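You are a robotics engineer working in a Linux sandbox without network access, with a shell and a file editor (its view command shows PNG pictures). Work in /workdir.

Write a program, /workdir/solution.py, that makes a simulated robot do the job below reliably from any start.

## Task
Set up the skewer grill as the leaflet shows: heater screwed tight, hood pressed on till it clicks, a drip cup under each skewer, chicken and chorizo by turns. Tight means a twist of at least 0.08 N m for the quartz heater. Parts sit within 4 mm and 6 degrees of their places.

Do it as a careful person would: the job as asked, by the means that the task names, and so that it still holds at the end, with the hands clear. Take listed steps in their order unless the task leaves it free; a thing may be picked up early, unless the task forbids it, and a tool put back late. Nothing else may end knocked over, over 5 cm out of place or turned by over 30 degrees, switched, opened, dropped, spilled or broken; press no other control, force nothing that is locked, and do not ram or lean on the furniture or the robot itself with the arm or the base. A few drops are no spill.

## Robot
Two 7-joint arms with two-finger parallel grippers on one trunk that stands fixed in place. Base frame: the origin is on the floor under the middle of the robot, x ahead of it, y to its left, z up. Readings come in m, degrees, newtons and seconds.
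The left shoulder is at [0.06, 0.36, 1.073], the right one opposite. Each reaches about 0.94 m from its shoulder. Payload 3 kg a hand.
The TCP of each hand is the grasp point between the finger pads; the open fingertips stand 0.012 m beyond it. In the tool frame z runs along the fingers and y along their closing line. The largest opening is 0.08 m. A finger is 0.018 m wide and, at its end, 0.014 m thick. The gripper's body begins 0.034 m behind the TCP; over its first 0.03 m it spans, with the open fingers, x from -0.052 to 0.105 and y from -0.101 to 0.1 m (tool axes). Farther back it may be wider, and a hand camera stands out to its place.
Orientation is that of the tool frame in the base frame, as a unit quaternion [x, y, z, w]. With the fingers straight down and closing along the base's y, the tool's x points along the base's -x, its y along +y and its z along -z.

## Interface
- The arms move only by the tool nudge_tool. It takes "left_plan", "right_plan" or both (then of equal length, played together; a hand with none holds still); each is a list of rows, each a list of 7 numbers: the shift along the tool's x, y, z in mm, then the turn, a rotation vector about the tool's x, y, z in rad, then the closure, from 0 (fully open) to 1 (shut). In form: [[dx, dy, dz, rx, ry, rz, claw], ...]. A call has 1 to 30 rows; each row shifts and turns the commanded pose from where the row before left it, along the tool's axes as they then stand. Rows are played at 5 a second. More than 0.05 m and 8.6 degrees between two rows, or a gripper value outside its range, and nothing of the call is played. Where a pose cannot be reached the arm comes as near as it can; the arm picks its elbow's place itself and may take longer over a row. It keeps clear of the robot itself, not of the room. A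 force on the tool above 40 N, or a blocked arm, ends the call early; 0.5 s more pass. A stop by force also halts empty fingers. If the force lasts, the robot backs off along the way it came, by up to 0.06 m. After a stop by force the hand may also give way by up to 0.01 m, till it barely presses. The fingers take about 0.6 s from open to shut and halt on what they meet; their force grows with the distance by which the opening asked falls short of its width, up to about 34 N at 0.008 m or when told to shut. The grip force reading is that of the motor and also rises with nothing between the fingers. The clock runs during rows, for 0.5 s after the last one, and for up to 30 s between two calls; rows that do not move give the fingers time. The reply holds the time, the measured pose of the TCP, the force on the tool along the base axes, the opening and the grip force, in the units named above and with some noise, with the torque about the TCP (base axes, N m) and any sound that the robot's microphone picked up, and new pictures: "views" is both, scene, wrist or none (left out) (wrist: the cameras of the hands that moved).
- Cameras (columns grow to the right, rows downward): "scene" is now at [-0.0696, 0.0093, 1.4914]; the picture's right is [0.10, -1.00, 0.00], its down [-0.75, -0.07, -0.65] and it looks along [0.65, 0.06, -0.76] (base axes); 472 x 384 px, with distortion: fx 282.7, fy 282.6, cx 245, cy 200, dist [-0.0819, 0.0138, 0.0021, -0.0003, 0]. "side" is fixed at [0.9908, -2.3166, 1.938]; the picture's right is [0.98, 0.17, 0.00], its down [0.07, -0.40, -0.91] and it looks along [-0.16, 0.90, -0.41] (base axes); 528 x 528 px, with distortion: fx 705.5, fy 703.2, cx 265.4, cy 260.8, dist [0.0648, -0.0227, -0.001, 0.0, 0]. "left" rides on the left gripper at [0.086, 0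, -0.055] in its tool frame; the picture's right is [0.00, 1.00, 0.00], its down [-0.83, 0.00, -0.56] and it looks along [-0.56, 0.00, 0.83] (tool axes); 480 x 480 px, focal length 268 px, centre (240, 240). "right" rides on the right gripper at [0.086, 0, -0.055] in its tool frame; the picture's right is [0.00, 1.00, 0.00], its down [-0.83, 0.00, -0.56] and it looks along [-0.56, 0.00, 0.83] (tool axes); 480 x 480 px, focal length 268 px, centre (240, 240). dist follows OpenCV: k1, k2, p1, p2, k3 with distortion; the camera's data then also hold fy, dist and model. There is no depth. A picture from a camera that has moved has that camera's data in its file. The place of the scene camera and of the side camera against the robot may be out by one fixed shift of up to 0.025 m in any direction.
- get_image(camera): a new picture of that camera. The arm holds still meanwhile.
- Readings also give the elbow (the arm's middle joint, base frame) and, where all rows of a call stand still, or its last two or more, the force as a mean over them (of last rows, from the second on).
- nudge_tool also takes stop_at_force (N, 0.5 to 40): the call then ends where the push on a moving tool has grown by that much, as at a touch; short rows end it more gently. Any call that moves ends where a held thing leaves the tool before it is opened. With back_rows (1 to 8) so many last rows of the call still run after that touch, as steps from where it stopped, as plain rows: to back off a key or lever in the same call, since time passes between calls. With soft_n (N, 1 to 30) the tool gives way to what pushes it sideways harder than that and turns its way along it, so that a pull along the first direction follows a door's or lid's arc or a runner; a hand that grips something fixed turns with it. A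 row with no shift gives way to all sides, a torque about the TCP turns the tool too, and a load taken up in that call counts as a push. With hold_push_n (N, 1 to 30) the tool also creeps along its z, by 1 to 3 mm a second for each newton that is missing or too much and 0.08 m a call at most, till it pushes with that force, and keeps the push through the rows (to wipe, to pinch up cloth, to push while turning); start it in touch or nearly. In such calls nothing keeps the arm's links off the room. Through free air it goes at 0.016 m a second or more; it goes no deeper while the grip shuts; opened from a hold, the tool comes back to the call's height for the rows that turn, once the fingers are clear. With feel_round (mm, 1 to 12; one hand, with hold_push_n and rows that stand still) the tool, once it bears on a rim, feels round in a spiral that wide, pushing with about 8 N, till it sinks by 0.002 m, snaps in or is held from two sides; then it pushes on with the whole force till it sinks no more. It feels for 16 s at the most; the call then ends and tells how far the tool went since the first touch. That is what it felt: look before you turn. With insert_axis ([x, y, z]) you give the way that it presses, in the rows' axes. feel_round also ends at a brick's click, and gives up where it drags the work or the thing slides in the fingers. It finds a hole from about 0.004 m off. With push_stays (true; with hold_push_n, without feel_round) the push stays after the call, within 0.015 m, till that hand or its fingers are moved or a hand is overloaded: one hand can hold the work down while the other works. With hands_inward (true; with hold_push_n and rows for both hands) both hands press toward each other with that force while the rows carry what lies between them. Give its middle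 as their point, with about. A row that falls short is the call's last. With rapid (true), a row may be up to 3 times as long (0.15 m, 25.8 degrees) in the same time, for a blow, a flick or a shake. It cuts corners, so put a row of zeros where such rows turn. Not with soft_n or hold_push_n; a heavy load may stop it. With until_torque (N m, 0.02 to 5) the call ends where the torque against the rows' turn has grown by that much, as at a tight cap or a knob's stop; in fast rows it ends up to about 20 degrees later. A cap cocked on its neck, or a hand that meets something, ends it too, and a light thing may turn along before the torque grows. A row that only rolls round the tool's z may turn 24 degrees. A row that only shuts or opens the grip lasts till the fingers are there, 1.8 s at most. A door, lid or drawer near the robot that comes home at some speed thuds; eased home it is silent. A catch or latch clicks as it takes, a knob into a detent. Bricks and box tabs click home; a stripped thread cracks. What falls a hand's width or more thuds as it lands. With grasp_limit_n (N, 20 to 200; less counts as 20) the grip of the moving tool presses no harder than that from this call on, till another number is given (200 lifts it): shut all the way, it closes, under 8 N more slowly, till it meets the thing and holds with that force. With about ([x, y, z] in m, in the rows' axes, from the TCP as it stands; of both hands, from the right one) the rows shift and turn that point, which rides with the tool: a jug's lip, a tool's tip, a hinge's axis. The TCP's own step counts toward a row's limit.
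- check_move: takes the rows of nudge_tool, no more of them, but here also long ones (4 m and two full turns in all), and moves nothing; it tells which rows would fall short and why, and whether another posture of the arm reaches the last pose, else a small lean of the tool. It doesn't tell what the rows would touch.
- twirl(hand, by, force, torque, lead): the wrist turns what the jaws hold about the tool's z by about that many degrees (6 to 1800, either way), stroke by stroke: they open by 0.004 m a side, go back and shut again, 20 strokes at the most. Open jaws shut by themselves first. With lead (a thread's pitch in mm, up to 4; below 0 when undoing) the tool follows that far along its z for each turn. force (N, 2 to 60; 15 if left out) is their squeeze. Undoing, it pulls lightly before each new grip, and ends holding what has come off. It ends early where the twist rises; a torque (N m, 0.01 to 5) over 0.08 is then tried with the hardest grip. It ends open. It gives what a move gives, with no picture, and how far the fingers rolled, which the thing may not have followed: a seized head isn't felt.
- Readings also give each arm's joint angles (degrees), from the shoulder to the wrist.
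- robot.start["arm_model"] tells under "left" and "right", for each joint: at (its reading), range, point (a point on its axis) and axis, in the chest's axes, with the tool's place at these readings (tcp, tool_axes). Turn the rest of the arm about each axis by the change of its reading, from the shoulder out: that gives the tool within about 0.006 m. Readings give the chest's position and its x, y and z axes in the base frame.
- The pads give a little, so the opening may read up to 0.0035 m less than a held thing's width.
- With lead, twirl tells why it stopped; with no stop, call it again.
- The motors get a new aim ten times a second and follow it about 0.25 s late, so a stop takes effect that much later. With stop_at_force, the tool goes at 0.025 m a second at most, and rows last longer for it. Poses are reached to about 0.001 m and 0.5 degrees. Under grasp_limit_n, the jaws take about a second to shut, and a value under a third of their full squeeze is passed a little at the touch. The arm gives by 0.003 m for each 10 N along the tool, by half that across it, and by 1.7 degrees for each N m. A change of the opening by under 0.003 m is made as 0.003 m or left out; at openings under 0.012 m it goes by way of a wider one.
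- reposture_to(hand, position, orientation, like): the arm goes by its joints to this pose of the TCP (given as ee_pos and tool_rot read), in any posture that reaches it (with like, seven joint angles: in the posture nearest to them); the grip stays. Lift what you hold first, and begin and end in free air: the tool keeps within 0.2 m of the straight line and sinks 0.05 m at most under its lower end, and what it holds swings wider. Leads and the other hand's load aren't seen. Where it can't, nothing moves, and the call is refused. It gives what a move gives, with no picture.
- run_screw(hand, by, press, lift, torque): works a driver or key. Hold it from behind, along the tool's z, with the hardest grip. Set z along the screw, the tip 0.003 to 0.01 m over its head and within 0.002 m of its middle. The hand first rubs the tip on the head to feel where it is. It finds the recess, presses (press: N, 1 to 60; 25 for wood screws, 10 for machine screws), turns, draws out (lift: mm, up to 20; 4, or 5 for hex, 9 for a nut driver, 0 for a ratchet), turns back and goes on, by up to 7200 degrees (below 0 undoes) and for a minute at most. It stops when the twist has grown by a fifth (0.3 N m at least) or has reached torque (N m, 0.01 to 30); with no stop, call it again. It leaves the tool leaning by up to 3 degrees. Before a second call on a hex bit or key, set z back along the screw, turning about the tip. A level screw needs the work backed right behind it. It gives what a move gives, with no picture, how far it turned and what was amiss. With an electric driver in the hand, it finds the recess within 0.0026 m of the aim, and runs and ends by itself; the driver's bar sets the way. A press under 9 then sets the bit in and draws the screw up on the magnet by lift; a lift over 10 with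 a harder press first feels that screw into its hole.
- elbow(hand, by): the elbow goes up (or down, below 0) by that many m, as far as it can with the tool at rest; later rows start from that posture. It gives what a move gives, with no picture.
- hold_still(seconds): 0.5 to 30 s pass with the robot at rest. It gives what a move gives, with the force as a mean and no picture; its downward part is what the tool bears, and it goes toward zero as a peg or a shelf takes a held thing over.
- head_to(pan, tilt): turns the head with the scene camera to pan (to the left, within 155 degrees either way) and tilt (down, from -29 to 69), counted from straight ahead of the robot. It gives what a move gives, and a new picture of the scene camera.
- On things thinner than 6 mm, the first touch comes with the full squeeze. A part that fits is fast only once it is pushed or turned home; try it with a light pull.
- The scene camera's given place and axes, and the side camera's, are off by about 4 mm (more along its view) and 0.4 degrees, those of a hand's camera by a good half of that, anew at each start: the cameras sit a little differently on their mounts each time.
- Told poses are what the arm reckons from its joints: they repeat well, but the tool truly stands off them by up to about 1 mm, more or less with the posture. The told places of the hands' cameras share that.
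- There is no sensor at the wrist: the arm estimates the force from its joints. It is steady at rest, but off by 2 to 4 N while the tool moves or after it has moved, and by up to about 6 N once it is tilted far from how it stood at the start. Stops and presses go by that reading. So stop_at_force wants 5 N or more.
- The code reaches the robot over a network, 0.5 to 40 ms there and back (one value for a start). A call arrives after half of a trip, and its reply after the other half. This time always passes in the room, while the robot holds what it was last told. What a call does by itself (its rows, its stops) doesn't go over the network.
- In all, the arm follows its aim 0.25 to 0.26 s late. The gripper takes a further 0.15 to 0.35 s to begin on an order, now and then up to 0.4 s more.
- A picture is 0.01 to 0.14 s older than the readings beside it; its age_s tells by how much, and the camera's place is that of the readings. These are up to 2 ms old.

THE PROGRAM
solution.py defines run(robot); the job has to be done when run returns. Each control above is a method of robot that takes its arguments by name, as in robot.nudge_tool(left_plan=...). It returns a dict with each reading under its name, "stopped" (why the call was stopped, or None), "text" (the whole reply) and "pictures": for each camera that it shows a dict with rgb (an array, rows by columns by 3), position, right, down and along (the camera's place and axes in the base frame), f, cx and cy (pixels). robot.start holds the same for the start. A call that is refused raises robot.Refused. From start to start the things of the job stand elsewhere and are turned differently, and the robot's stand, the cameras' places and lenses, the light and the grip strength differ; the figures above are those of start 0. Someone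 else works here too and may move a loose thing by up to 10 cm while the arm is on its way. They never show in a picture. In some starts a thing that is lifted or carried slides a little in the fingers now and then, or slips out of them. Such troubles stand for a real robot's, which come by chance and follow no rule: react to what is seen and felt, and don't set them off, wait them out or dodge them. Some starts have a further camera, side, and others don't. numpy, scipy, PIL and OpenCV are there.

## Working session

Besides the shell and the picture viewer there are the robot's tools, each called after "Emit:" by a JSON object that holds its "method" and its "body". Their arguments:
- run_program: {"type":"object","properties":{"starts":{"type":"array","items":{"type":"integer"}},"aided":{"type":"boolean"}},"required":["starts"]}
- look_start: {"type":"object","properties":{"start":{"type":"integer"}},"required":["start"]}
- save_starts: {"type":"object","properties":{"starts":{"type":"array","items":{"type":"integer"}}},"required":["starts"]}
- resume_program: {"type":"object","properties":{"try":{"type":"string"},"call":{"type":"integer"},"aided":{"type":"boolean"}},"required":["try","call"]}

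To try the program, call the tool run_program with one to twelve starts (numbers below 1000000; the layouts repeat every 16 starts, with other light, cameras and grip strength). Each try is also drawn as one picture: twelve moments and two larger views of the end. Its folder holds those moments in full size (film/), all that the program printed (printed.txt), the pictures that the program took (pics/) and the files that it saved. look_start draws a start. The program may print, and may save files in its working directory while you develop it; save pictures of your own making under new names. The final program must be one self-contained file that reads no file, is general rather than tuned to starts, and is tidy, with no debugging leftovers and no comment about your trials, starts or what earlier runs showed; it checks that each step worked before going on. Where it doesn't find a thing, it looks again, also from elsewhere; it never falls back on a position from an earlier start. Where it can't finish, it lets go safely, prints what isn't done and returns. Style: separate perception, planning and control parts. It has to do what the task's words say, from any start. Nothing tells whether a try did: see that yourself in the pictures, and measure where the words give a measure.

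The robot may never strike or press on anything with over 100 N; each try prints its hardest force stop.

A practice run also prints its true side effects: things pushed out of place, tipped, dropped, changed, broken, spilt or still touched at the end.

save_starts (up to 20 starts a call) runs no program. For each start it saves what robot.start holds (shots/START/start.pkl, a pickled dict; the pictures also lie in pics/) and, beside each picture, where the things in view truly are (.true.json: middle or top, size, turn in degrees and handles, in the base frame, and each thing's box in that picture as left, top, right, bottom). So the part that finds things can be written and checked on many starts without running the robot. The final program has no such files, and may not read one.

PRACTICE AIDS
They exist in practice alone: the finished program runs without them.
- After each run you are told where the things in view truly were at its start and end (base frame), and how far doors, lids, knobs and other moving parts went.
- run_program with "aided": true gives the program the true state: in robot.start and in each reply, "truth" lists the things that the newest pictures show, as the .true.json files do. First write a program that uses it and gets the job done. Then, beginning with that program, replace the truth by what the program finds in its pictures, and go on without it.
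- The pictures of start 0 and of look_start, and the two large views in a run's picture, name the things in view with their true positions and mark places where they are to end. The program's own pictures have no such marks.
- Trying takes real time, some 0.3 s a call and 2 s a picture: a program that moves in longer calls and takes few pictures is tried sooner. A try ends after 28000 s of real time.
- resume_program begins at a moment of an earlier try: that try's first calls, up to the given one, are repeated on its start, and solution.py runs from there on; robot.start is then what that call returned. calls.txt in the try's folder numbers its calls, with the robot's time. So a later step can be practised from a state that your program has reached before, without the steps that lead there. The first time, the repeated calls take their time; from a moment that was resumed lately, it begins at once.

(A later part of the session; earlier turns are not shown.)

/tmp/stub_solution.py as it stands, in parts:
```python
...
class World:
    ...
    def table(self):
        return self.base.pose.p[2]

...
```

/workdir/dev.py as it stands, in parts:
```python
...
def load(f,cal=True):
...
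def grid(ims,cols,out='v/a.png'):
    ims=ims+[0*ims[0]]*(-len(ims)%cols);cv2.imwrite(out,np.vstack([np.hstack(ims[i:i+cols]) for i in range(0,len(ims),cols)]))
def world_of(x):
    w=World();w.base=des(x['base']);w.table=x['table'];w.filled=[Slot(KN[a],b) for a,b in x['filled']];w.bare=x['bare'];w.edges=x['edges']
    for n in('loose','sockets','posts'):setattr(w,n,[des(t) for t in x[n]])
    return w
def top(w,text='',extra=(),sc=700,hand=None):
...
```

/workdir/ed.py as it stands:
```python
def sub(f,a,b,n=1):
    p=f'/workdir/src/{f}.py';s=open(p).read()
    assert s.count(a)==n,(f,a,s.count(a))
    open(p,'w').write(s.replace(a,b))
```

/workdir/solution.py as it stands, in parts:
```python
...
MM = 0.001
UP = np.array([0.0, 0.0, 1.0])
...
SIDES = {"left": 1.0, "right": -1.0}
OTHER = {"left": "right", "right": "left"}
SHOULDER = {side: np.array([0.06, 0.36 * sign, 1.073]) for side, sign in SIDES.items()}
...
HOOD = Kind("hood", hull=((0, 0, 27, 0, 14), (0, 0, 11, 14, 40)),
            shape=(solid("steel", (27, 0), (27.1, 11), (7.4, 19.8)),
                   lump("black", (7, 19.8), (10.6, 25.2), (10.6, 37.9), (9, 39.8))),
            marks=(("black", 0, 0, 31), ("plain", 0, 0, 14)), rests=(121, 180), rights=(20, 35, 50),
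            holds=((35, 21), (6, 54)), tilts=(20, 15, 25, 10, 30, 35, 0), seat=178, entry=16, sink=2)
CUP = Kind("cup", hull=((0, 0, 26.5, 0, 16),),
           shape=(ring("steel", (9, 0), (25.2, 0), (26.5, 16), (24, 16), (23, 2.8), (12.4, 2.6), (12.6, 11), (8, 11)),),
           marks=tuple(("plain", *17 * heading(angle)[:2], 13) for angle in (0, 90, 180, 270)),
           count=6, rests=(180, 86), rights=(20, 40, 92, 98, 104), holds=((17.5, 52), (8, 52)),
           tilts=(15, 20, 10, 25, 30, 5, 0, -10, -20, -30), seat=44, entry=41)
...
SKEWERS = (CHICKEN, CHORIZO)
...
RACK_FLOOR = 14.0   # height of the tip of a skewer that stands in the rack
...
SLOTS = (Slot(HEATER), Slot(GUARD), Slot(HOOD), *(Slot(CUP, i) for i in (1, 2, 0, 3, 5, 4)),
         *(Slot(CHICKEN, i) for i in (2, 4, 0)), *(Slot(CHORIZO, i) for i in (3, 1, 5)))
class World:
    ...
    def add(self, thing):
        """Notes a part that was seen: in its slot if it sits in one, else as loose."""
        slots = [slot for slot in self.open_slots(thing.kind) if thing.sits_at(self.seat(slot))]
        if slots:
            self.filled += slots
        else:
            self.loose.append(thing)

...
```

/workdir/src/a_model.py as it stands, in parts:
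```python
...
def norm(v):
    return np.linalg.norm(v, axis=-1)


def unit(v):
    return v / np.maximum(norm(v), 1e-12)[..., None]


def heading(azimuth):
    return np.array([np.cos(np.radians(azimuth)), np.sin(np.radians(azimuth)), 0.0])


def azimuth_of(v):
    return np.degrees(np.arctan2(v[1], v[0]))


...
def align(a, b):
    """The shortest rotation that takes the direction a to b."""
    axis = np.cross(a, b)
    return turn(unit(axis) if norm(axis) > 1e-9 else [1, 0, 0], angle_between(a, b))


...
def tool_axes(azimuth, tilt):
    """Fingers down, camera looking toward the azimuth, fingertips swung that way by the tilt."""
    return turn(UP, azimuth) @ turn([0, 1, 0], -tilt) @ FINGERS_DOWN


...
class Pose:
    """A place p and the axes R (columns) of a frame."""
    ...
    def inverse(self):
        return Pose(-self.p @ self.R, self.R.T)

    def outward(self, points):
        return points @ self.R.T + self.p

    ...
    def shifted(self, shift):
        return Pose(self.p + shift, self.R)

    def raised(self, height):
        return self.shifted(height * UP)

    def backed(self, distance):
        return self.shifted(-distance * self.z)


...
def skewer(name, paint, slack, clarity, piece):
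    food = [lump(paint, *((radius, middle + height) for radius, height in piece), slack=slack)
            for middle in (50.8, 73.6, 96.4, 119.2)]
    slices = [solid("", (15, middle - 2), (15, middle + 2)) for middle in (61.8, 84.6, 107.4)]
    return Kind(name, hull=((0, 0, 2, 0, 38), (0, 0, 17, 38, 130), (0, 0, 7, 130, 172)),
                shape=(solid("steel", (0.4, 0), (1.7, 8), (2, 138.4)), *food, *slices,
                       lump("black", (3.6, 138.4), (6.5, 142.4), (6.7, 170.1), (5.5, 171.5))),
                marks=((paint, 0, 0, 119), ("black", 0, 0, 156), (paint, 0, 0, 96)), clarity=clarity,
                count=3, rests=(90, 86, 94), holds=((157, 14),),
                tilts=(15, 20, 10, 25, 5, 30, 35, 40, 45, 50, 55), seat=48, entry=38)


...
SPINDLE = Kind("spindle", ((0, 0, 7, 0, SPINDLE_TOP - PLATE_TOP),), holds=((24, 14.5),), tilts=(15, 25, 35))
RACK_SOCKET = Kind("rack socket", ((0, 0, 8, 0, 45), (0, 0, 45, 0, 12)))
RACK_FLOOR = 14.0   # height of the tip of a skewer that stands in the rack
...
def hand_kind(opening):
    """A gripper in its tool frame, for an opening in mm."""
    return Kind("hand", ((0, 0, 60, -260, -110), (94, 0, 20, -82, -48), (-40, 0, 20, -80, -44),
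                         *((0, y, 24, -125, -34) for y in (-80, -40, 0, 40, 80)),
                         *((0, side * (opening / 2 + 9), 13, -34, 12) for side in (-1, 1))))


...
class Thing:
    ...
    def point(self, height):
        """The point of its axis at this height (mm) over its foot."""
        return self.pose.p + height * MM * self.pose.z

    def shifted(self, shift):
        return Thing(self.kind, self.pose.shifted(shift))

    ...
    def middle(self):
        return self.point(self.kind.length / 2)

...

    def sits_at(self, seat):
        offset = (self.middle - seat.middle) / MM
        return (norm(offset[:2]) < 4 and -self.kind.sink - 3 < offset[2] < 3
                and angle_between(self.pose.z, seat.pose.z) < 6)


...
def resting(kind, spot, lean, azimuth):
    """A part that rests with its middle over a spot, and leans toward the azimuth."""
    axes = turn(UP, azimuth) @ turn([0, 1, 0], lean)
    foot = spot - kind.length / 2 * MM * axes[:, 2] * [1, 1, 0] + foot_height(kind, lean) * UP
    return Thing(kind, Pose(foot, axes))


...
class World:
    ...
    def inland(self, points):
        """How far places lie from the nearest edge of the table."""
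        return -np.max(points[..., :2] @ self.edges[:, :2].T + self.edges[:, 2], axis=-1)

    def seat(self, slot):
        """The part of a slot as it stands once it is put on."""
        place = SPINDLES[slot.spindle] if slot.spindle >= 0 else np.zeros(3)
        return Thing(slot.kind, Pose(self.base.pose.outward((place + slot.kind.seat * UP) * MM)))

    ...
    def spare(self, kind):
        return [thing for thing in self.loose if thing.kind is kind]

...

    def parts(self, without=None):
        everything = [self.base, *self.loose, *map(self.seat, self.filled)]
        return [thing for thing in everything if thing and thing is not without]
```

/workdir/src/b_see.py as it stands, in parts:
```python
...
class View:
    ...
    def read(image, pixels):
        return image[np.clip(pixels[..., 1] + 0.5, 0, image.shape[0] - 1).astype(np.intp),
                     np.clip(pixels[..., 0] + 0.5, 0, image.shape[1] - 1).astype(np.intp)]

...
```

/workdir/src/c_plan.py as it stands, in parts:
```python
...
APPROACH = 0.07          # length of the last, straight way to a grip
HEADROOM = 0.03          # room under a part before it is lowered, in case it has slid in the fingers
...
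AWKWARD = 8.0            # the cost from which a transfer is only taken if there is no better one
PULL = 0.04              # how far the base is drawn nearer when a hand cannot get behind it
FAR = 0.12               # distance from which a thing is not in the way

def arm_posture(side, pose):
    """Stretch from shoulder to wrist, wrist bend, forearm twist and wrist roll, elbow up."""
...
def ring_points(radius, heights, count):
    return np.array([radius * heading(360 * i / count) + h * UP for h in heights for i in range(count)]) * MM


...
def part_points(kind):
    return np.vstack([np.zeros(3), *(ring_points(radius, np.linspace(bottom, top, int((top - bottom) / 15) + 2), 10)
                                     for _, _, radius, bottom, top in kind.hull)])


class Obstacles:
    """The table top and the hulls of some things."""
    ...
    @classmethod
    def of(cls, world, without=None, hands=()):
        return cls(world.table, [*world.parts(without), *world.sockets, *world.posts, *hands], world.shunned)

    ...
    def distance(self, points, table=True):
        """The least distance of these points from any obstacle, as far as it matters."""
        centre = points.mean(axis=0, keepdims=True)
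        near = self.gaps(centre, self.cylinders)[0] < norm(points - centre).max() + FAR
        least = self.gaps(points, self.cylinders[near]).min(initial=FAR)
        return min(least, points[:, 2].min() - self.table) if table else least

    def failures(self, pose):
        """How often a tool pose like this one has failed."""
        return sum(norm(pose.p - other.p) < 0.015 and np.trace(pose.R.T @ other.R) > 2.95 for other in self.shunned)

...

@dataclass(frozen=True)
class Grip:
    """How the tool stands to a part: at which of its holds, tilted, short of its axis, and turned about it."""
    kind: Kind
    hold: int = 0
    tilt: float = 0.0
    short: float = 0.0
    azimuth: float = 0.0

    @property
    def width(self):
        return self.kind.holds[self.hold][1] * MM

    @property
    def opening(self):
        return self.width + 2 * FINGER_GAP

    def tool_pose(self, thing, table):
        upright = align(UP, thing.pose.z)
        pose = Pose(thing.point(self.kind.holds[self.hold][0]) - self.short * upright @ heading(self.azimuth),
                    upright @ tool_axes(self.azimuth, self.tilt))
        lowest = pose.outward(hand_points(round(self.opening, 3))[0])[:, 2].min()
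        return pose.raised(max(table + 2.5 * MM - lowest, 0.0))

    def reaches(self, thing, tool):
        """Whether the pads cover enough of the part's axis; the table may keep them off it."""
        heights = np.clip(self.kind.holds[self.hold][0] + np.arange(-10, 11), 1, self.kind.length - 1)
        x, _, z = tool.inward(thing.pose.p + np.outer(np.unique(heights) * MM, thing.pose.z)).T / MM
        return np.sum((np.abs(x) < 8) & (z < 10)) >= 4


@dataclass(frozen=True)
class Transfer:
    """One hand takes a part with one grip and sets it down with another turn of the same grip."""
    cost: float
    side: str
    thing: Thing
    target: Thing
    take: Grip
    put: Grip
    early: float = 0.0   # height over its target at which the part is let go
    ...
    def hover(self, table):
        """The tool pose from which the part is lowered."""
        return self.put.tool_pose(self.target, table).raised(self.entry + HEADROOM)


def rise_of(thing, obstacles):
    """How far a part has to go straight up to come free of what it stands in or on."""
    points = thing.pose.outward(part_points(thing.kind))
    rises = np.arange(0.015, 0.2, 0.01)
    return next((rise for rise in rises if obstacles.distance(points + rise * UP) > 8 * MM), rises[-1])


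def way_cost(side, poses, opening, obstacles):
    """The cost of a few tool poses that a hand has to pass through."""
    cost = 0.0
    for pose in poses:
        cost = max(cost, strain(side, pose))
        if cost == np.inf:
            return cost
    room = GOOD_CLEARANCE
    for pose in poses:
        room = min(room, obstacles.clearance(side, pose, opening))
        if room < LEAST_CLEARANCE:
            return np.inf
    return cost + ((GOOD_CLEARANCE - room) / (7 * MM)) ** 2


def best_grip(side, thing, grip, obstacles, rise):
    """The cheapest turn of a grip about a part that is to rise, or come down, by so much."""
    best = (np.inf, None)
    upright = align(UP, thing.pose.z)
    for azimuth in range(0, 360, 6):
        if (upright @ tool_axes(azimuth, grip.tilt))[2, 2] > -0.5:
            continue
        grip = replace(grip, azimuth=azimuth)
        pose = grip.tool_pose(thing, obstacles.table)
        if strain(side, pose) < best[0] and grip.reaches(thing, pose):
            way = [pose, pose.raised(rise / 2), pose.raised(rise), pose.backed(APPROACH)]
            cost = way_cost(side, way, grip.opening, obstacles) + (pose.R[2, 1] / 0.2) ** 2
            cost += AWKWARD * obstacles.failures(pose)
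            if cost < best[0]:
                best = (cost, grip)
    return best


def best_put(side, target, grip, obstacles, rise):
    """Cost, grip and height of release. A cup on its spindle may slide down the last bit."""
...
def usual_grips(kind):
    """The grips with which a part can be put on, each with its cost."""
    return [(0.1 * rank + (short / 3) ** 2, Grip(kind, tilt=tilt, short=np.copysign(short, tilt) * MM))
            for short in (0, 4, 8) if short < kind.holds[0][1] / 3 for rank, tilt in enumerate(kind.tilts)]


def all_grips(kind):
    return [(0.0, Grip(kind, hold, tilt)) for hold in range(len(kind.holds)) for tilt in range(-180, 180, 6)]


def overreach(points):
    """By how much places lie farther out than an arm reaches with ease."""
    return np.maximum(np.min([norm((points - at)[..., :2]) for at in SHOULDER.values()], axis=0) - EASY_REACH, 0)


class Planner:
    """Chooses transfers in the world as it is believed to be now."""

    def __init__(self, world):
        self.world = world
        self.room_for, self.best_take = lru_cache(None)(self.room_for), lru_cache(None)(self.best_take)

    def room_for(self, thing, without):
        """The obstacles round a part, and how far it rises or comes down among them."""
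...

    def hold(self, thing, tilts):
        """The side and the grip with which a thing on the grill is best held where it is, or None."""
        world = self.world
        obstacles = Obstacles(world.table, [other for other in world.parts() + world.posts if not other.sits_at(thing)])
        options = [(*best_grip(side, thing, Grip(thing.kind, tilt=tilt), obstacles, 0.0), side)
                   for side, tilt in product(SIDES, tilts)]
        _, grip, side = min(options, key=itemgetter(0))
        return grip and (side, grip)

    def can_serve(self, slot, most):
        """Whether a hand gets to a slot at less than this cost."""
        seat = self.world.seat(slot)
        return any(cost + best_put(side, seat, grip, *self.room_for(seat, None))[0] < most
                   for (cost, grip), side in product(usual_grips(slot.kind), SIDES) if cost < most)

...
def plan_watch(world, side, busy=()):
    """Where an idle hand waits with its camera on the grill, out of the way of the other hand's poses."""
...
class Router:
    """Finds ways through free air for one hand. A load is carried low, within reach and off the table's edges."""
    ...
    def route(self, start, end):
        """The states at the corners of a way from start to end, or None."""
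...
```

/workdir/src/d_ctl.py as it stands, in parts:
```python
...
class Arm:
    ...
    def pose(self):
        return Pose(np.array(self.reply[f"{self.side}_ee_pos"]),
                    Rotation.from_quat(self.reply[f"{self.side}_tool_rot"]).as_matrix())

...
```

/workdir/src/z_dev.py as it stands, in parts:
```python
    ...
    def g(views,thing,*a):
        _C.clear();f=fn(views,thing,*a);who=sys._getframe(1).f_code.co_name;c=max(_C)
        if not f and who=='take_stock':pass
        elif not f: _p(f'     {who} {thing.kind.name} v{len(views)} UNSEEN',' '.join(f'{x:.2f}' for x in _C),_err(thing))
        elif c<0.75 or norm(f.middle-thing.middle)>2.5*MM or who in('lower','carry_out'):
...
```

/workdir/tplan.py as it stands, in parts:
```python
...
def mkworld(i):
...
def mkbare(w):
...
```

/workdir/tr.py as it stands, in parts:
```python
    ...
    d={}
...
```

```bash
cd /workdir && cat > t.py <<'EOF'
from dev import *
R=[]
for f in sorted(glob.glob('runs/015*/p*.pkl')+glob.glob('runs/014*/p*.pkl')):
    if 'look_from' in f:continue
    try:d=pickle.load(open(f,'rb'))
    except Exception:continue
    h=list(d['pictures'])[0];p=Pose(np.array(d[h+'_ee_pos']),Rotation.from_quat(d[h+'_tool_rot']).as_matrix())
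    R.append((f[5:],h,*arm_posture(h,p)[2:],*d[h+'_joint angles'],bool(d['held']) and d['held'][0][0]))
pickle.dump(R,open('post.pkl','wb'))
A=np.array([r[2:-1] for r in R]);print(len(A),np.histogram(A[:,1],[-40,-20,-10,0,10,20,30,40,200])[0])
seen=set()
for r in R:
    k=(r[0][:11],r[1],round(r[3]/8),round(r[10]/30))
    if (r[3]<14 or abs(r[10])>75) and k not in seen:seen.add(k);print(r[0][:30],r[1],np.round(r[3:6]),np.round(r[6:13]),r[-1])
EOF
python t.py | cut -c1-130 | head -60
```

```text
2206 [  22   37   86  129  173  221  316 1222]
014_start1/p008_calibrate.pkl left [-3. -1. -2.] [  8.  30.  20. 120. -59.   4.  46.] False
014_start1/p012_calibrate.pkl right [ -6.   6. -17.] [ -6.  25.  22. 131. -60.  -3.  37.] False
014_start1/p023_watch_grill.pk left [-1. -1. -4.] [ 36.  31.   0. 110.  16.  -1. -16.] heater
014_start1/p025_watch_grill.pk left [-4. -1. -4.] [ 34.  36.   2. 108.  16.  -4. -17.] heater
014_start1/p033_reach.pkl left [12. -1. -3.] [ 16.  45.  -6.  88.  15.  13. -13.] False
014_start1/p037_watch_grill.pk left [ 5. -1. -4.] [ 30.  32.   4. 108.  -3.   5.  -0.] guard
014_start1/p039_watch_grill.pk left [ 3. -1. -3.] [ 31.  35.   3. 107.  -4.   3.   0.] guard
014_start1/p067_reach.pkl left [-12.  -2.  -5.] [ -8.  26.  19. 137.  50. -12. -50.] False
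014_start1/p068_reach.pkl left [-15.  -2.  -5.] [ -9.  40.  20. 128.  45. -17. -49.] False
014_start1/p079_watch_grill.pk right [ 14.  19. -60.] [ -0.  38.  22. 116.  28.  12. -77.] cup
014_start1/p093_reach.pkl left [9. 1. 1.] [ 14.  45. -12. 101.  29.  11. -20.] False
014_start10/p008_calibrate.pkl left [ 1. -3. -7.] [  3.  34.  24. 115. -51.   7.  35.] False
014_start10/p012_calibrate.pkl right [ -2.   7. -18.] [ -5.  29.  23. 125. -42.  -0.  19.] False
014_start10/p023_watch_grill.p left [3. 1. 4.] [ 17.  38.  13.  98. -42.   7.  35.] heater
014_start10/p037_watch_grill.p left [9. 1. 3.] [ 22.  38.   8.  98. -23.  10.  19.] guard
014_start10/p059_reach.pkl left [-15.   1.   3.] [ -8.  23.  18. 146.  37. -16. -32.] False
014_start10/p075_reach.pkl left [12.  1.  4.] [11. 48. -2. 95.  1. 12.  4.] False
014_start11/p008_calibrate.pkl left [-1. -0. -0.] [  8.  31.  22. 118. -59.   6.  46.] False
014_start11/p012_calibrate.pkl right [ -6.   7. -19.] [-10.  25.  23. 131. -61.  -4.  36.] False
014_start11/p025_watch_grill.p left [12. -1. -2.] [ 20.  38.  14. 101. -24.  13.  15.] heater
014_start11/p033_reach.pkl left [ 2. -3. -7.] [ 11.  53.  -0.  80.  22.   3. -22.] False
014_start11/p034_reach.pkl left [12. -3. -7.] [ 13.  71.  -5.  53.  19.  13. -16.] False
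014_start11/p035_watch_grill.p left [ 7. -1. -2.] [ 40.  21.  -5. 107.  10.   7.  -9.] guard
014_start11/p037_watch_grill.p left [-9. -1. -2.] [ 34.  36.   3. 108.  12.  -9. -12.] guard
014_start11/p059_reach.pkl left [-6.  1.  2.] [ 13.  31.  -4. 126.  48.  -3. -39.] False
014_start11/p068_reach.pkl left [-8. -1. -4.] [ 10.  43.   6. 116.  44.  -7. -43.] False
014_start11/p083_reach.pkl left [ 1. -1. -2.] [ 14.  37.  -2. 117.  14.   2. -13.] False
014_start13/p008_calibrate.pkl left [-0. -0. -0.] [ 10.  32.  20. 117. -55.   6.  43.] False
014_start13/p012_calibrate.pkl right [ -5.   7. -20.] [-12.  26.  25. 131. -56.  -3.  30.] False
014_start13/p025_watch_grill.p left [14. -0. -1.] [ 23.  39.  12.  98. -20.  15.  13.] heater
014_start13/p037_watch_grill.p left [ 8.  1. -0.] [ 28.  36.   6. 101. -17.   8.  12.] guard
014_start13/p046_reach.pkl left [12.  1.  3.] [-4. 49.  1. 99. -4. 12.  6.] False
014_start13/p061_reach.pkl left [7. 1. 5.] [ 11.  24.  -6. 134.   5.   7.   1.] False
014_start13/p062_reach.pkl left [1. 1. 6.] [  9.  36.  -3. 128.   6.   1.   0.] False
014_start3/p008_calibrate.pkl left [-0. -1. -4.] [  5.  32.  22. 117. -54.   6.  39.] False
014_start3/p012_calibrate.pkl right [ -3.   6. -16.] [ -6.  27.  23. 128. -48.  -0.  26.] False
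014_start3/p033_reach.pkl left [10. -1. -2.] [  2.  42.   9.  92. -15.  11.   9.] False
014_start3/p034_reach.pkl left [14. -1. -3.] [  3.  56.   8.  76. -14.  14.   7.] False
014_start3/p037_watch_grill.pk left [7. 2. 5.] [ 24.  35.   8. 102. -25.   8.  22.] guard
014_start3/p090_reach.pkl left [-1.  0.  0.] [  2.  35.  -4. 120.  29.   0. -24.] False
014_start3/p100_watch_grill.pk left [ 9.  4. 14.] [ 53.  33. -18. 114.  20.  10.  -3.] cup
014_start5/p014_calibrate.pkl left [ 1. -1. -4.] [  8.  31.  20. 117. -48.   5.  34.] False
014_start5/p018_calibrate.pkl right [ -4.   7. -18.] [ -8.  28.  25. 127. -50.  -1.  26.] False
014_start5/p027_reach.pkl left [ 8. -2. -5.] [20. 51.  2. 82.  3.  8. -6.] False
014_start5/p028_reach.pkl left [12. -2. -5.] [21. 66.  2. 61.  3. 12. -6.] False
014_start5/p029_watch_grill.pk left [2. 3. 7.] [ 39.  35.  -6. 104.   4.   2.   1.] heater
014_start5/p073_reach.pkl left [-12.   0.   1.] [  2.  25.  13. 139.  45. -12. -39.] False
014_start5/p074_reach.pkl left [-16.   0.   1.] [ -1.  39.  15. 130.  40. -17. -38.] False
014_start5/p097_reach.pkl left [-0.  1.  4.] [ 19.  37. -12. 117.  43.   3. -31.] False
014_start5/p107_watch_grill.pk left [10.  5. 15.] [ 55.  35. -19. 112.  20.  11.  -1.] cup
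014_start5/p111_watch_grill.pk left [13.  5. 16.] [ 58.  32. -22. 116.  20.  13.  -1.] False
014_start6/p008_calibrate.pkl left [-3. -1. -3.] [  6.  29.  20. 121. -60.   4.  46.] False
014_start6/p012_calibrate.pkl right [ -5.   6. -15.] [ -4.  26.  22. 129. -56.  -2.  34.] False
014_start6/p025_watch_grill.pk left [11.  2.  4.] [ 32.  35.   0. 105.  -8.  11.   9.] heater
014_start6/p027_watch_grill.pk left [14.  2.  5.] [ 32.  23.   1. 114.  -7.  14.   9.] False
014_start6/p033_reach.pkl left [-4.  2.  7.] [ 17.  55.  -7.  78.  34.  -3. -25.] False
014_start6/p034_reach.pkl left [5. 2. 6.] [ 18.  74. -15.  52.  31.   7. -15.] False
014_start6/p041_reach.pkl left [9. 2. 5.] [ 34.  56. -32.  77.  55.  18. -30.] False
014_start6/p045_watch_grill.pk left [-4.  2.  5.] [ 51.  35. -14. 106.  53.  -0. -40.] guardException ignored on flushing sys.stdout:
BrokenPipeError: [Errno 32] Broken pipe
```

```bash
cd /workdir && cp -r src old/src_before16 && cat > t.py <<'EOF'
from ed import sub
sub('a_model','holds=((157, 14),),','holds=((157, 14), (165, 14), (150, 14), (24, 4), (13, 4)),')
sub('a_model','(0, 0, 45, 0, 12)))','(0, 0, 38, 0, 12)))')
sub('a_model','''    def parts(self, without=None):
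        everything = [self.base, *self.loose, *map(self.seat, self.filled)]
        return [thing for thing in everything if thing and thing is not without]''','''    def remove(self, thing):
        self.loose = [other for other in self.loose if not other.same(thing)]
        self.filled = [slot for slot in self.filled if not self.seat(slot).same(thing)]

    def parts(self, *without):
        everything = [self.base, *self.loose, *map(self.seat, self.filled)]
        return [thing for thing in everything if thing and not any(map(thing.same, without))]

    def fallen(self):
        return [thing for thing in self.loose if thing.lean > 8 or thing.pose.p[2] > self.table + 0.025]''')
sub('a_model','''    def sits_at(self, seat):''','''    def same(self, other):
        return self.kind is other.kind and norm(self.pose.p - other.pose.p) < MM

    def sits_at(self, seat):''')
sub('c_plan','''    def of(cls, world, without=None, hands=()):
        return cls(world.table, [*world.parts(without),''','''    def of(cls, world, *without, hands=()):
        return cls(world.table, [*world.parts(*without),''')
sub('c_plan','''    return [(0.0, Grip(kind, hold, tilt)) for hold in range(len(kind.holds)) for tilt in range(-180, 180, 6)]''',
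'''    return [(hold + (short / 3) ** 2, Grip(kind, hold, tilt, np.copysign(short, tilt) * MM))
            for short in (0, 6) for hold in range(len(kind.holds)) for tilt in range(-180, 180, 6)]''')
sub('c_plan','''    def failures(self, pose):''','''    def room_round(self, thing):
        return self.distance(thing.pose.outward(part_points(thing.kind)), table=False)

    def failures(self, pose):''')
sub('c_plan','''    return np.vstack([np.zeros(3), *(ring_points(radius, np.linspace(bottom, top, int((top - bottom) / 15) + 2), 10)''','''    return np.vstack([np.zeros(3), *(ring_points(radius, np.linspace(bottom, top, int((top - bottom) / 15) + 2), 10)''')
sub('c_plan','''def way_cost(side, poses, opening, obstacles):
    """The cost of a few tool poses that a hand has to pass through."""
''','''def passage(pose, rise):
    """The tool poses on the way to a grip and up from it."""
    return [pose, pose.raised(rise / 2), pose.raised(rise), pose.backed(APPROACH)]


def way_cost(side, poses, opening, obstacles):
    """The cost of a few tool poses that a hand has to pass through."""
''')
sub('c_plan','''            way = [pose, pose.raised(rise / 2), pose.raised(rise), pose.backed(APPROACH)]
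            cost = way_cost(side, way, grip.opening, obstacles) + (pose.R[2, 1] / 0.2) ** 2
''','''            cost = way_cost(side, passage(pose, rise), grip.opening, obstacles) + (pose.R[2, 1] / 0.2) ** 2
''')
s=open('src/c_plan.py').read()
a=s.index('class Planner:');b=s.index('    def hold(self, thing, tilts):')
s=s[:a]+'''@dataclass(frozen=True)
class Shove:
    """One hand pushes a part along with its shut fingertips."""
    side: str
    thing: Thing
    start: Pose
    shift: np.ndarray


def shoved(thing, height, shift):
    """About where a part ends when the point at this height of its axis is pushed by a shift."""
    contact = thing.point(height)
    lever = (contact - thing.middle) * [1.5, 1.5, 0]
    rotation = align(lever, lever + shift) if norm(lever) > norm(shift) else np.eye(3)
    return Thing(thing.kind, Pose(contact + shift + rotation @ (thing.pose.p - contact), rotation @ thing.pose.R))


class Planner:
    """Chooses moves in the world as it is believed to be now."""

    def __init__(self, world):
        self.world = world
        self.room_for, self.best_take = lru_cache(None)(self.room_for), lru_cache(None)(self.best_take)

    def room_for(self, thing, *without):
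        """The obstacles round a part, and how far it rises or comes down among them."""
        obstacles = Obstacles.of(self.world, *without)
        return obstacles, rise_of(thing, obstacles) + HEADROOM

    def best_take(self, side, thing, grip):
        return best_grip(side, thing, grip, *self.room_for(thing, thing))

    def vacant(self, target, *without):
        return Obstacles(0.0, [thing for thing in self.world.loose if thing not in without]).room_round(target) > 0

    def transfer(self, things, target, grips):
        """The best way to bring one of these parts to the target in one go, or None."""
        best, least = None, np.inf
        gone = things if len(things) == 1 else ()
        put_with = lru_cache(None)(lambda side, grip: best_put(side, target, grip, *self.room_for(target, *gone)))
        for (grip_cost, grip), side in product(grips, SIDES) if self.vacant(target, *gone) else ():
            put_cost = 0.0
            for thing in things:
                if grip_cost + put_cost >= least:
                    break
                take_cost, take = self.best_take(side, thing, grip)
                if grip_cost + take_cost < least:
                    put_cost, put, early = put_with(side, grip)
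                    if grip_cost + take_cost + put_cost < least:
                        least = grip_cost + take_cost + put_cost
                        best = Transfer(least, side, thing, target, take, put, early)
        return best

    def put_on(self, things, slot):
        transfer = self.transfer(things, self.world.seat(slot), usual_grips(slot.kind))
        return transfer and replace(transfer, slot=slot)

    def spots(self, room, cost):
        """A few bare spots of the table with so much room round them, the cheapest first."""
        obstacles, chosen = Obstacles.of(self.world), []
        for spot in sorted(self.world.bare, key=cost):
            if all(norm(spot - other) > 0.07 for other in chosen) and obstacles.distance(spot[None], False) > room:
                chosen.append(spot)
        return chosen[:5]

    def remoteness(self, place):
        return overreach(place) + max(0.15 - self.world.inland(place), 0)

    def spots_near(self, thing, room):
        return self.spots(room, lambda spot: norm(spot - thing.middle) + 4 * self.remoteness(spot))[:3]

    def stands_for(self, thing):
        """A part as it could stand for a while: in the rack or on the table."""
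        if thing.kind not in SKEWERS:
            return [Thing(thing.kind, Pose(spot)) for spot in self.spots_near(thing, 0.06)]
        stands = [Thing(thing.kind, socket.pose.raised(RACK_FLOOR * MM)) for socket in self.world.sockets]
        return [stand for stand in stands if self.vacant(stand, thing)]

    def first_easy(self, thing, choices):
        """The best transfer to a target of the first choice, or of later ones as long as it is awkward."""
        best = None
        for targets in choices:
            transfers = [best, *(self.transfer([thing], target, all_grips(thing.kind)) for target in targets)]
            best = min(filter(None, transfers), key=attrgetter("cost"), default=None)
            if best and best.cost < AWKWARD:
                break
        return best

    def stand_up(self, thing):
        """A transfer that sets a fallen part upright, or tilts it so far that it falls upright, or None."""
        stands = self.stands_for(thing)
        tilted = [[resting(thing.kind, stand.pose.p, lean, azimuth) for azimuth in range(0, 360, 45)]
                  for lean in thing.kind.rights for stand in stands]
        return self.first_easy(thing, [stands, *tilted])

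    def lay_nearer(self, thing):
        """A transfer that lays a fallen part down so that it can be stood up afterward, or None."""
        kind = thing.kind
        for spot in self.spots_near(thing, kind.length * MM / 2 + 0.02):
            targets = [resting(kind, spot, kind.rests[0], azimuth) for azimuth in range(0, 360, 45)]
            transfers = [self.transfer([thing], target, all_grips(kind)) for target in targets]
            for transfer in sorted(filter(None, transfers), key=attrgetter("cost")):
                if self.stand_up(transfer.target):
                    return transfer
        return None

    def make_way(self, thing):
        """A transfer that takes a standing part out of the hand's way to a fallen one, or None."""
        world, options = self.world, []
        movable = [other for other in world.parts(*world.fallen()) if other.kind in SKEWERS or other in world.loose]
        fixed = Obstacles.of(world, thing, *movable)
        for (grip_cost, grip), side in product(all_grips(thing.kind), SIDES):
            cost, take = best_grip(side, thing, grip, fixed, self.room_for(thing, thing)[1])
            if take:
                way = partial(way_cost, side, passage(take.tool_pose(thing, world.table), HEADROOM), take.opening)
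                in_the_way = [other for other in movable if way(Obstacles(0.0, [other])) == np.inf]
                options.append((grip_cost + cost + AWKWARD * len(in_the_way), way, in_the_way))
        for _, way, in_the_way in sorted(options, key=itemgetter(0))[:10]:
            transfers = []
            for other in in_the_way:
                stands = [stand for stand in self.stands_for(other) if way(Obstacles(0.0, [stand])) < np.inf]
                transfers.append(len(stands) >= len(in_the_way) and self.first_easy(other, [stands]))
            if transfers and all(transfers):
                return min(transfers, key=attrgetter("cost"))
        return None

    def shove(self, thing):
        """A shove that brings a part farther out into the open, or None."""
        obstacles, itself = Obstacles.of(self.world, thing), Obstacles(0.0, [thing])

        def openness(height, shift):
            after = shoved(thing, height, shift)
            rooms = [obstacles.distance(after.point(hold)[None], False) - self.remoteness(after.point(hold)) / 4
                     for hold, _ in thing.kind.holds]
            return max(rooms) + 2 * min(obstacles.room_round(after), 0)

        aims = [(height, SHOVE * heading(azimuth_of(thing.pose.z) + angle))
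                for height, _ in thing.kind.holds for angle in range(0, 360, 45)]
        for height, shift in sorted(aims, key=lambda aim: -openness(*aim))[:len(aims) // 2]:
            options = []
            for side, azimuth, tilt, run_up in product(SIDES, range(0, 360, 15), (0, 15, 30), (0.6, 0.8, 1.0)):
                start = Pose(thing.point(height) - run_up * shift, tool_axes(azimuth, tilt))
                start = start.raised(max(self.world.table + 0.018 - start.p[2], 4 * MM))
                whole = (1 + run_up) * shift
                way = [start.shifted(share * whole).backed(back) for share in (0, 0.5, 1) for back in (0, APPROACH)]
                if not obstacles.failures(start) and way_cost(side, way[:2], 0.0, itself) < np.inf:
                    options.append((way_cost(side, way, 0.0, obstacles), Shove(side, thing, start, whole)))
            cost, shove = min(options, key=itemgetter(0), default=(np.inf, None))
            if cost < np.inf:
                return shove
        return None

    def change_hands(self, things, slot):
        """A transfer to a spot between the arms from which a part can go on to its slot, or None."""
        for spot in self.spots(0.06, lambda spot: max(norm(spot - at) for at in SHOULDER.values())):
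            parked = Thing(slot.kind, Pose(spot))
            transfer = self.put_on([parked], slot) and self.transfer(things, parked, usual_grips(slot.kind))
            if transfer:
                return transfer
        return None

    def toward(self, slot):
        """The next transfer or shove toward filling a slot, or None. Parts that have fallen are cleared first."""
        fallen = self.world.fallen()
        standing = [thing for thing in self.world.spare(slot.kind) if thing not in fallen]
        ideas = [partial(self.put_on, [thing], slot) for thing in fallen if thing.kind is slot.kind]
        ideas += [partial(rescue, thing) for rescue in (self.stand_up, self.lay_nearer, self.make_way) for thing in fallen]
        ideas.append(partial(self.put_on, standing, slot))
        if slot.kind not in SKEWERS:
            ideas.append(partial(self.change_hands, standing, slot))
        ideas += [partial(self.shove, thing) for thing in fallen + (standing if slot.kind in (CUP, HOOD) else [])]
        return next(filter(None, (idea() for idea in ideas)), None)

'''+s[b:]
s=s.replace('*self.room_for(seat, None))','*self.room_for(seat))')
s=s.replace('FAR = 0.12 ','SHOVE = 0.045            # how far a part that cannot be taken is pushed at a time\nFAR = 0.12 ')
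open('src/c_plan.py','w').write(s)
EOF
python t.py; cat > trec.py <<'EOF'
from dev import *
from multiprocessing import Pool
C=pickle.load(open('cases.pkl','rb'))
def one(c):
    n,x=c;w=world_of(x);t=w.loose[-1];k=t.kind
    if not w.fallen():return '',[]
    for s in SLOTS:
        if s.kind is k:break
        if s not in w.filled and not (s.kind is not CUP and Obstacles(0,[t]).room_round(w.seat(s))<-.004):w.filled.append(s)
    todo=[s for s in SLOTS if s in w.filled or s.kind is k]
    out=f'{n} {k.name} lean {t.lean:.0f}:';ims=[]
    for i in range(7):
        if not w.fallen():break
        s=next(s for s in todo if s not in w.filled);t0=time.time();p=Planner(w).toward(s);dt=f'{time.time()-t0:.0f}s'
        if p is None:out+=' NONE '+dt;ims.append(top(w,n+' NONE',sc=480));break
        if isinstance(p,Shove):
            h=min((h for h,_ in k.holds),key=lambda h:norm(np.cross((p.thing.point(h)-p.start.p)*[1,1,0],p.shift)))
            a=shoved(p.thing,h,unit(p.shift)*SHOVE);ims.append(top(w,n+' shove',[a],sc=480,hand=p.start));w.remove(p.thing);w.add(a);out+=f' | SHOVE {h} {dt}';continue
        a=p.take.tool_pose(p.thing,w.table);b=p.put.tool_pose(p.target,w.table)
        if p.cost>12:ims.append(top(w,n,[p.target],sc=480,hand=a))
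        w.remove(p.thing);idle=plan_watch(w,OTHER[p.side],[a,a.raised(.15),b,b.raised(.15)])
        r=Router(w,p.side,p.take.opening,Thing(hand_kind(80),idle),Thing(p.thing.kind,a.inverse()@p.thing.pose)).route(a.raised(rise_of(p.thing,Obstacles.of(w))),p.hover(w.table))
        out+=f' | {p.thing.kind.name[:4]} {p.thing.lean:.0f}>{"seat" if p.slot else str(round(p.target.lean))+str((p.target.middle[:2]*100).astype(int))} {p.side[0]} h{p.take.hold} c{p.cost:.0f} {dt}'+('' if r else ' NOROUTE')
        w.add(resting(k,np.r_[p.target.middle[:2],w.table],0,0) if round(p.target.lean) in k.rights else p.target)
    return out+'\n',ims
if __name__=='__main__':
  with Pool(2) as p:R=p.map(one,[c for c in C if len(sys.argv)<2 or any(a in c[0]+' '+c[1]['loose'][-1][0] for a in sys.argv[1:])],1)
  print(''.join(r[0] for r in R));ims=sum((r[1] for r in R),[])
  if ims:grid(ims,5)
EOF
time python trec.py
```

```text
013_start2 p178 chorizo lean 93: | chor 93>0[ 82 -38] r h2 c5 5s
014_start6 p132 chicken lean 91: | chic 91>90[ 61 -27] r h3 c9 13s | chic 90>0[ 75 -25] r h2 c8 8s
015_start12 p60 cup lean 11: | cup 11>0[67 44] l h0 c2 7s
015_start12 p124 chicken lean 73: | chic 1>seat r h0 c0 13s | chic 2>seat r h0 c0 12s NONE 17s
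015_start12 p143 chicken lean 93: | chic 93>seat r h0 c2 0s
015_start14 p138 chorizo lean 89: | chor 89>0[ 75 -38] r h0 c2 3s
015_start15 p34 guard lean 91: | guar 91>seat l h0 c2 0s
015_start15 p184 chorizo lean 90: | chor 90>90[ 67 -51] r h3 c14 30s | chor 90>seat r h0 c7 0s
015_start15 p217 chorizo lean 76: | chor 76>90[70 20] r h0 c18 27s | chor 90>seat r h0 c5 1s
015_start16 p34 guard lean 92: NONE 5s
015_start16 p136 chicken lean 102: | chic 102>seat l h0 c4 0s
015_start16 p161 chicken lean 106: | chic 106>seat l h0 c4 0s
015_start16 p191 chorizo lean 86: | chic 0>0[ 75 -32] r h0 c0 24s | chor 86>0[ 75 -39] r h1 c15 10s
015_start16 p219 chorizo lean 91: NONE 9s
015_start18 p74 cup lean 0: | cup 0>40[70 23] l h0 c9 13s
015_start18 p156 chicken lean 112: | chic 112>90[ 67 -51] r h3 c7 28s | chic 90>seat r h0 c15 0s
015_start18 p175 chicken lean 18: | chic 18>seat l h0 c0 0s NONE 16s
015_start18 p200 chorizo lean 91: | chor 91>seat l h0 c7 0s
015_start19 p34 guard lean 91: | guar 91>seat l h0 c4 0s
015_start19 p56 cup lean 28: | cup 28>seat l h0 c8 5s
015_start19 p101 chicken lean 29: | chic 29>0[ 75 -39] r h2 c14 11s
015_start19 p120 chicken lean 91: | chic 91>seat l h0 c3 0s
015_start4 p44 guard lean 91: | guar 91>0[61 35] l h1 c4 3s
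015_start4 p122 chicken lean 83: | chic 83>seat l h0 c11 0s
015_start4 p162 chicken lean 93: | chic 93>90[ 61 -24] r h0 c9 31s | chic 90>seat r h0 c5 0s
015_start4 p170 chorizo lean 100: | chor 100>90[ 67 -51] r h0 c0 8s | chor 90>0[ 75 -25] r h0 c3 3s
015_start4 p194 chorizo lean 89: | chor 89>seat l h0 c8 1s
015_start9 p34 guard lean 91: | guar 91>92[70 47] l h2 c2 7s | guar 92>0[61 38] l h1 c8 3s
015_start9 p171 chicken lean 90: | chic 90>seat l h0 c3 0s
015_start9 p187 chicken lean 97: NONE 48s
015_start9 p198 chorizo lean 90: | chor 90>seat l h0 c4 1s
015_start9 p222 chorizo lean 91: | chor 1>seat r h0 c0 5s NONE 6s

real	4m11.924s
user	7m52.250s
sys	0m0.165s
```

View /workdir/v/a.png

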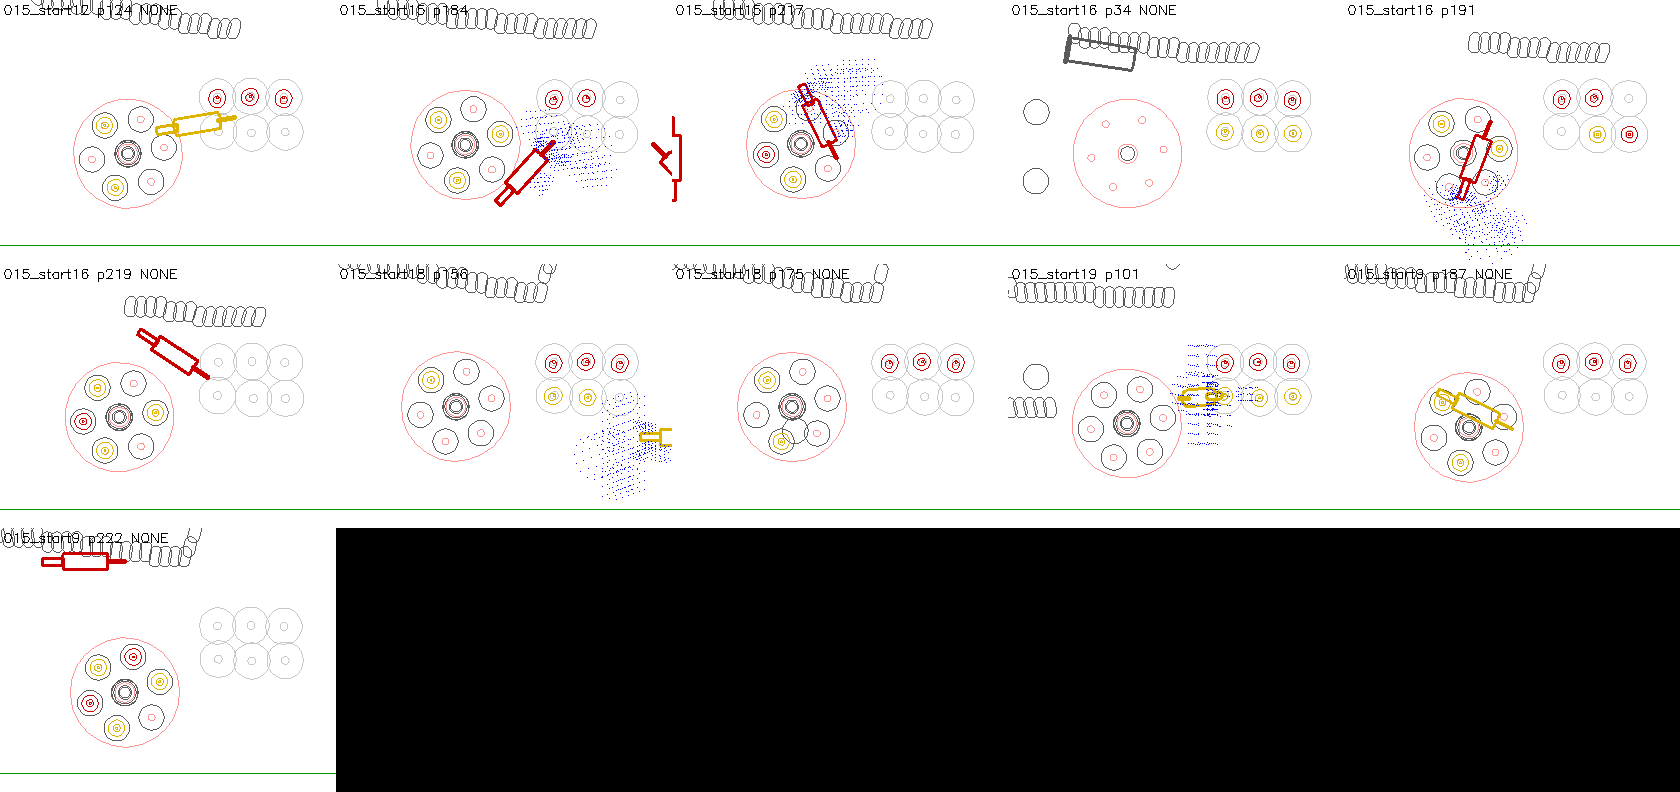

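```bash
cd /workdir && cat > t.py <<'EOF'
from ed import sub
sub('c_plan','''        for spot in self.spots_near(thing, kind.length * MM / 2 + 0.02):
            targets = [resting(kind, spot, kind.rests[0], azimuth) for azimuth in range(0, 360, 45)]
            transfers = [self.transfer([thing], target, all_grips(kind)) for target in targets]
            for transfer in sorted(filter(None, transfers), key=attrgetter("cost")):
                if self.stand_up(transfer.target):
                    return transfer''','''        for slant, spot in product((0, 25, -25), self.spots_near(thing, kind.length * MM / 2 + 0.02)):
            targets = [resting(kind, spot, kind.rests[0] + slant, azimuth) for azimuth in range(0, 360, 45)]
            transfers = [self.transfer([thing], target, all_grips(kind)) for target in targets]
            for transfer in sorted(filter(None, transfers), key=attrgetter("cost")):
                if self.stand_up(resting(kind, spot, kind.rests[0], azimuth_of(transfer.target.pose.z))):
                    return transfer''')
EOF
python t.py; cat > tsyn.py <<'EOF'
from tplan import *
def make(seed):
    r=np.random.default_rng(seed);w=mkworld(seed%16);n=r.integers(6);w.filled=list(SLOTS[:9+n])
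    S=[[t for t in w.loose if t.kind is k] for k in SKEWERS];S=[s[i] for s in S for i in r.permutation(3)];k=S[n].kind;w.loose=S[n+1:];o=Obstacles.of(w)
    a,b=S[n].pose.p,w.seat(SLOTS[9+n]).pose.p
    while 1:
        p=a+(b-a)*r.uniform(0,.7)+r.normal(size=3)*.03-[.03,0,0];az=r.uniform(0,360);p=p+heading(az)*.07;p[2]=.74
        best=None
        for lean in range(50,131,2):
            t=resting(k,p,lean,az)
            for up in np.arange(0,.09,.002):
                if o.room_round(t.shifted(up*UP))>-.003:
                    if not best or t.middle[2]+up<best.middle[2]:best=t.shifted(up*UP)
                    break
        if best and p[0]>.55:break
    w.loose.append(best);mkbare(w);return w
def one(seed):
    w=make(seed);t=w.loose[-1];p=Planner(w);f=lambda hs:any(p.best_take(s,t,g)[1] for s in SIDES for _,g in all_grips(t.kind) if g.hold in hs)
    if f((0,1,2)):return 'handle',None
    if f((3,4)):return 'rod',None
    k2=replace(t.kind,holds=tuple((h,26) for h in (51,74,96,119)))
    out=('way ' if p.make_way(t) else '')+('shove ' if p.shove(t) else '')+('food' if any(p.best_take(s,t,g)[1] for s in SIDES for _,g in all_grips(k2)) else '')
    return out,top(w,f'{seed} {t.lean:.0f} {out}',sc=400)
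if __name__=='__main__':
    from collections import Counter
    with Pool(2) as p:R=p.map(one,range(120),1)
    print(Counter(r[0] for r in R));grid([r[1] for r in R if r[1] is not None and 'way' not in r[0]],7)
EOF
time python tsyn.py
```

```text
Counter({'handle': 71, 'rod': 24, '': 9, 'way ': 8, 'way food': 5, 'food': 2, 'shove food': 1})
real	5m22.736s
user	10m10.328s
sys	0m23.832s
```

View /workdir/v/a.png

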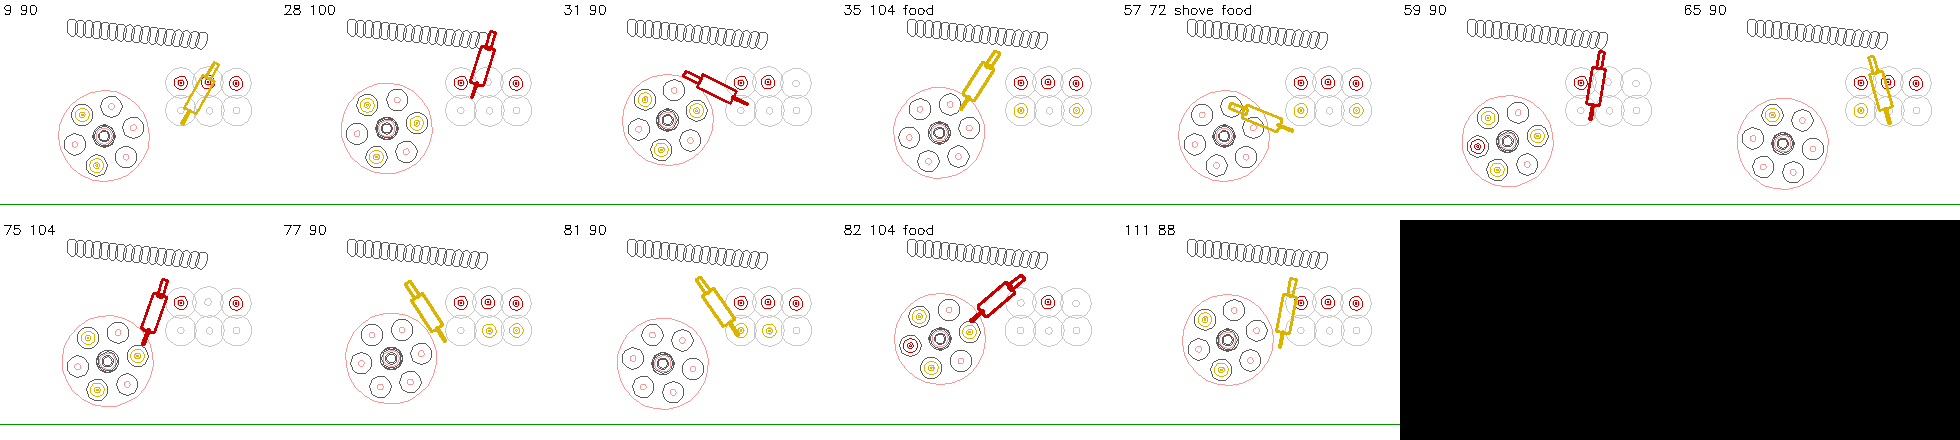

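```bash
cd /workdir && awk '/ p14[4-9] | p15[0-9] | p16[0-9] | p170 /' runs/015_start14/log.txt | grep -v ELBOW | sed -E 's/ +/ /g' | cut -c1-190 | head -50
```

```text
[882 p144 c419] find chorizo 0/1 leans 1 0s 0.16 0.00
[882 p144 c419] find chorizo 1/1 leans 3 1s 0.93 0.73 0.64
[882 p144 c419] stock True 2s table 0.7400 posts 43 bare 349 base [697.2 -65.1 739.6] yaw -74 err [ 0.2 0.9 -0.4] tilt 0 missing []
[882 p144 c419] NEW chorizo [ 647.8 -429.3 750.8] lean 88 az -175 err [-2.2 -1.3 -3.2] tilt 90
[882 p144 c419] TRANSFER chorizo to table right cost 1.7 from [ 647.8 -429.3 750.8] lean 88 to [ 752.7 -389.2 840. ] lean 0 hold 0 tilt -60 short 0.0 az 12>168 early 0.0
[920 p148 c434] lower chorizo v2 0.94 0.75 0.74 moved [ 2.1 -0.5 1.5] lean 1.5 err [ 3.1 -2.3 1.5] tilt 1
[923 p148 c436] right {'by': 0.1} elbow [0.24, -0.485, 1.3148] [0.2469, -0.436, 1.33] [-34.5, 25.0, 31.7, 111.1, -135.6, 17.8, -50.9] None 
[923 p150 c438] lower chorizo v2 0.84 0.84 0.72 moved [ 0.8 -0. 0.3] lean 0.7 err [ 3.2 -1.6 1.8] tilt 2
[932 p152 c444] lower chorizo v2 1.08 0.93 0.69 moved [-1.1 0.3 -0.8] lean 0.7 err [ 3.1 -1.5 0.9] tilt 3
[935 p154 c449] lower chorizo v2 0.89 0.86 0.66 moved [-0.4 -0.5 -1.8] lean 0.6 err [ 4.3 -2.7 -1. ] tilt 3
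[939 p156 c455] lower chorizo v2 0.95 0.84 0.66 moved [ 0.9 -0.7 0.2] lean 0.3 err [ 5.5 -2.1 -0.8] tilt 4
[943 p158 c461] lower chorizo v2 0.91 0.78 0.60 moved [-0. -0. -0.3] lean 0.3 err [ 4.7 -2.4 -0.7] tilt 4
[947 p160 c467] lower chorizo v2 0.96 0.77 0.60 moved [-0.1 0.1 -0.1] lean 0.5 err [ 4.6 -2.8 -1.1] tilt 4
[951 p162 c473] lower chorizo v2 0.91 0.80 0.61 moved [ 0. -0.8 0.8] lean 0.8 err [ 5.8 -3.2 -0.5] tilt 3
[954 p164 c477] carry_out chorizo v2 UNSEEN 0.16 err [-73.3 -70.2 0. ] tilt 1
[984 p170 c492] find chorizo 0/1 leans 1 0s 0.17 0.00
[984 p170 c492] find chorizo 1/1 leans 3 1s 0.93 0.43 0.39
[984 p170 c492] stock True 2s table 0.7400 posts 43 bare 334 base [697.4 -65.1 739.4] yaw -74 err [ 0.4 0.9 -0.6] tilt 0 missing []
[984 p170 c492] NEW chorizo [ 773.4 -499.1 749.9] lean 89 az -13 err [ 2.4 -2.1 -4.1] tilt 90
[984 p170 c492] TRANSFER chorizo to table right cost 0.6 from [ 773.4 -499.1 749.9] lean 89 to [ 580. -340. 755.] lean 90 hold 0 tilt 102 short 0.0 az 354>0 early 0.0
```

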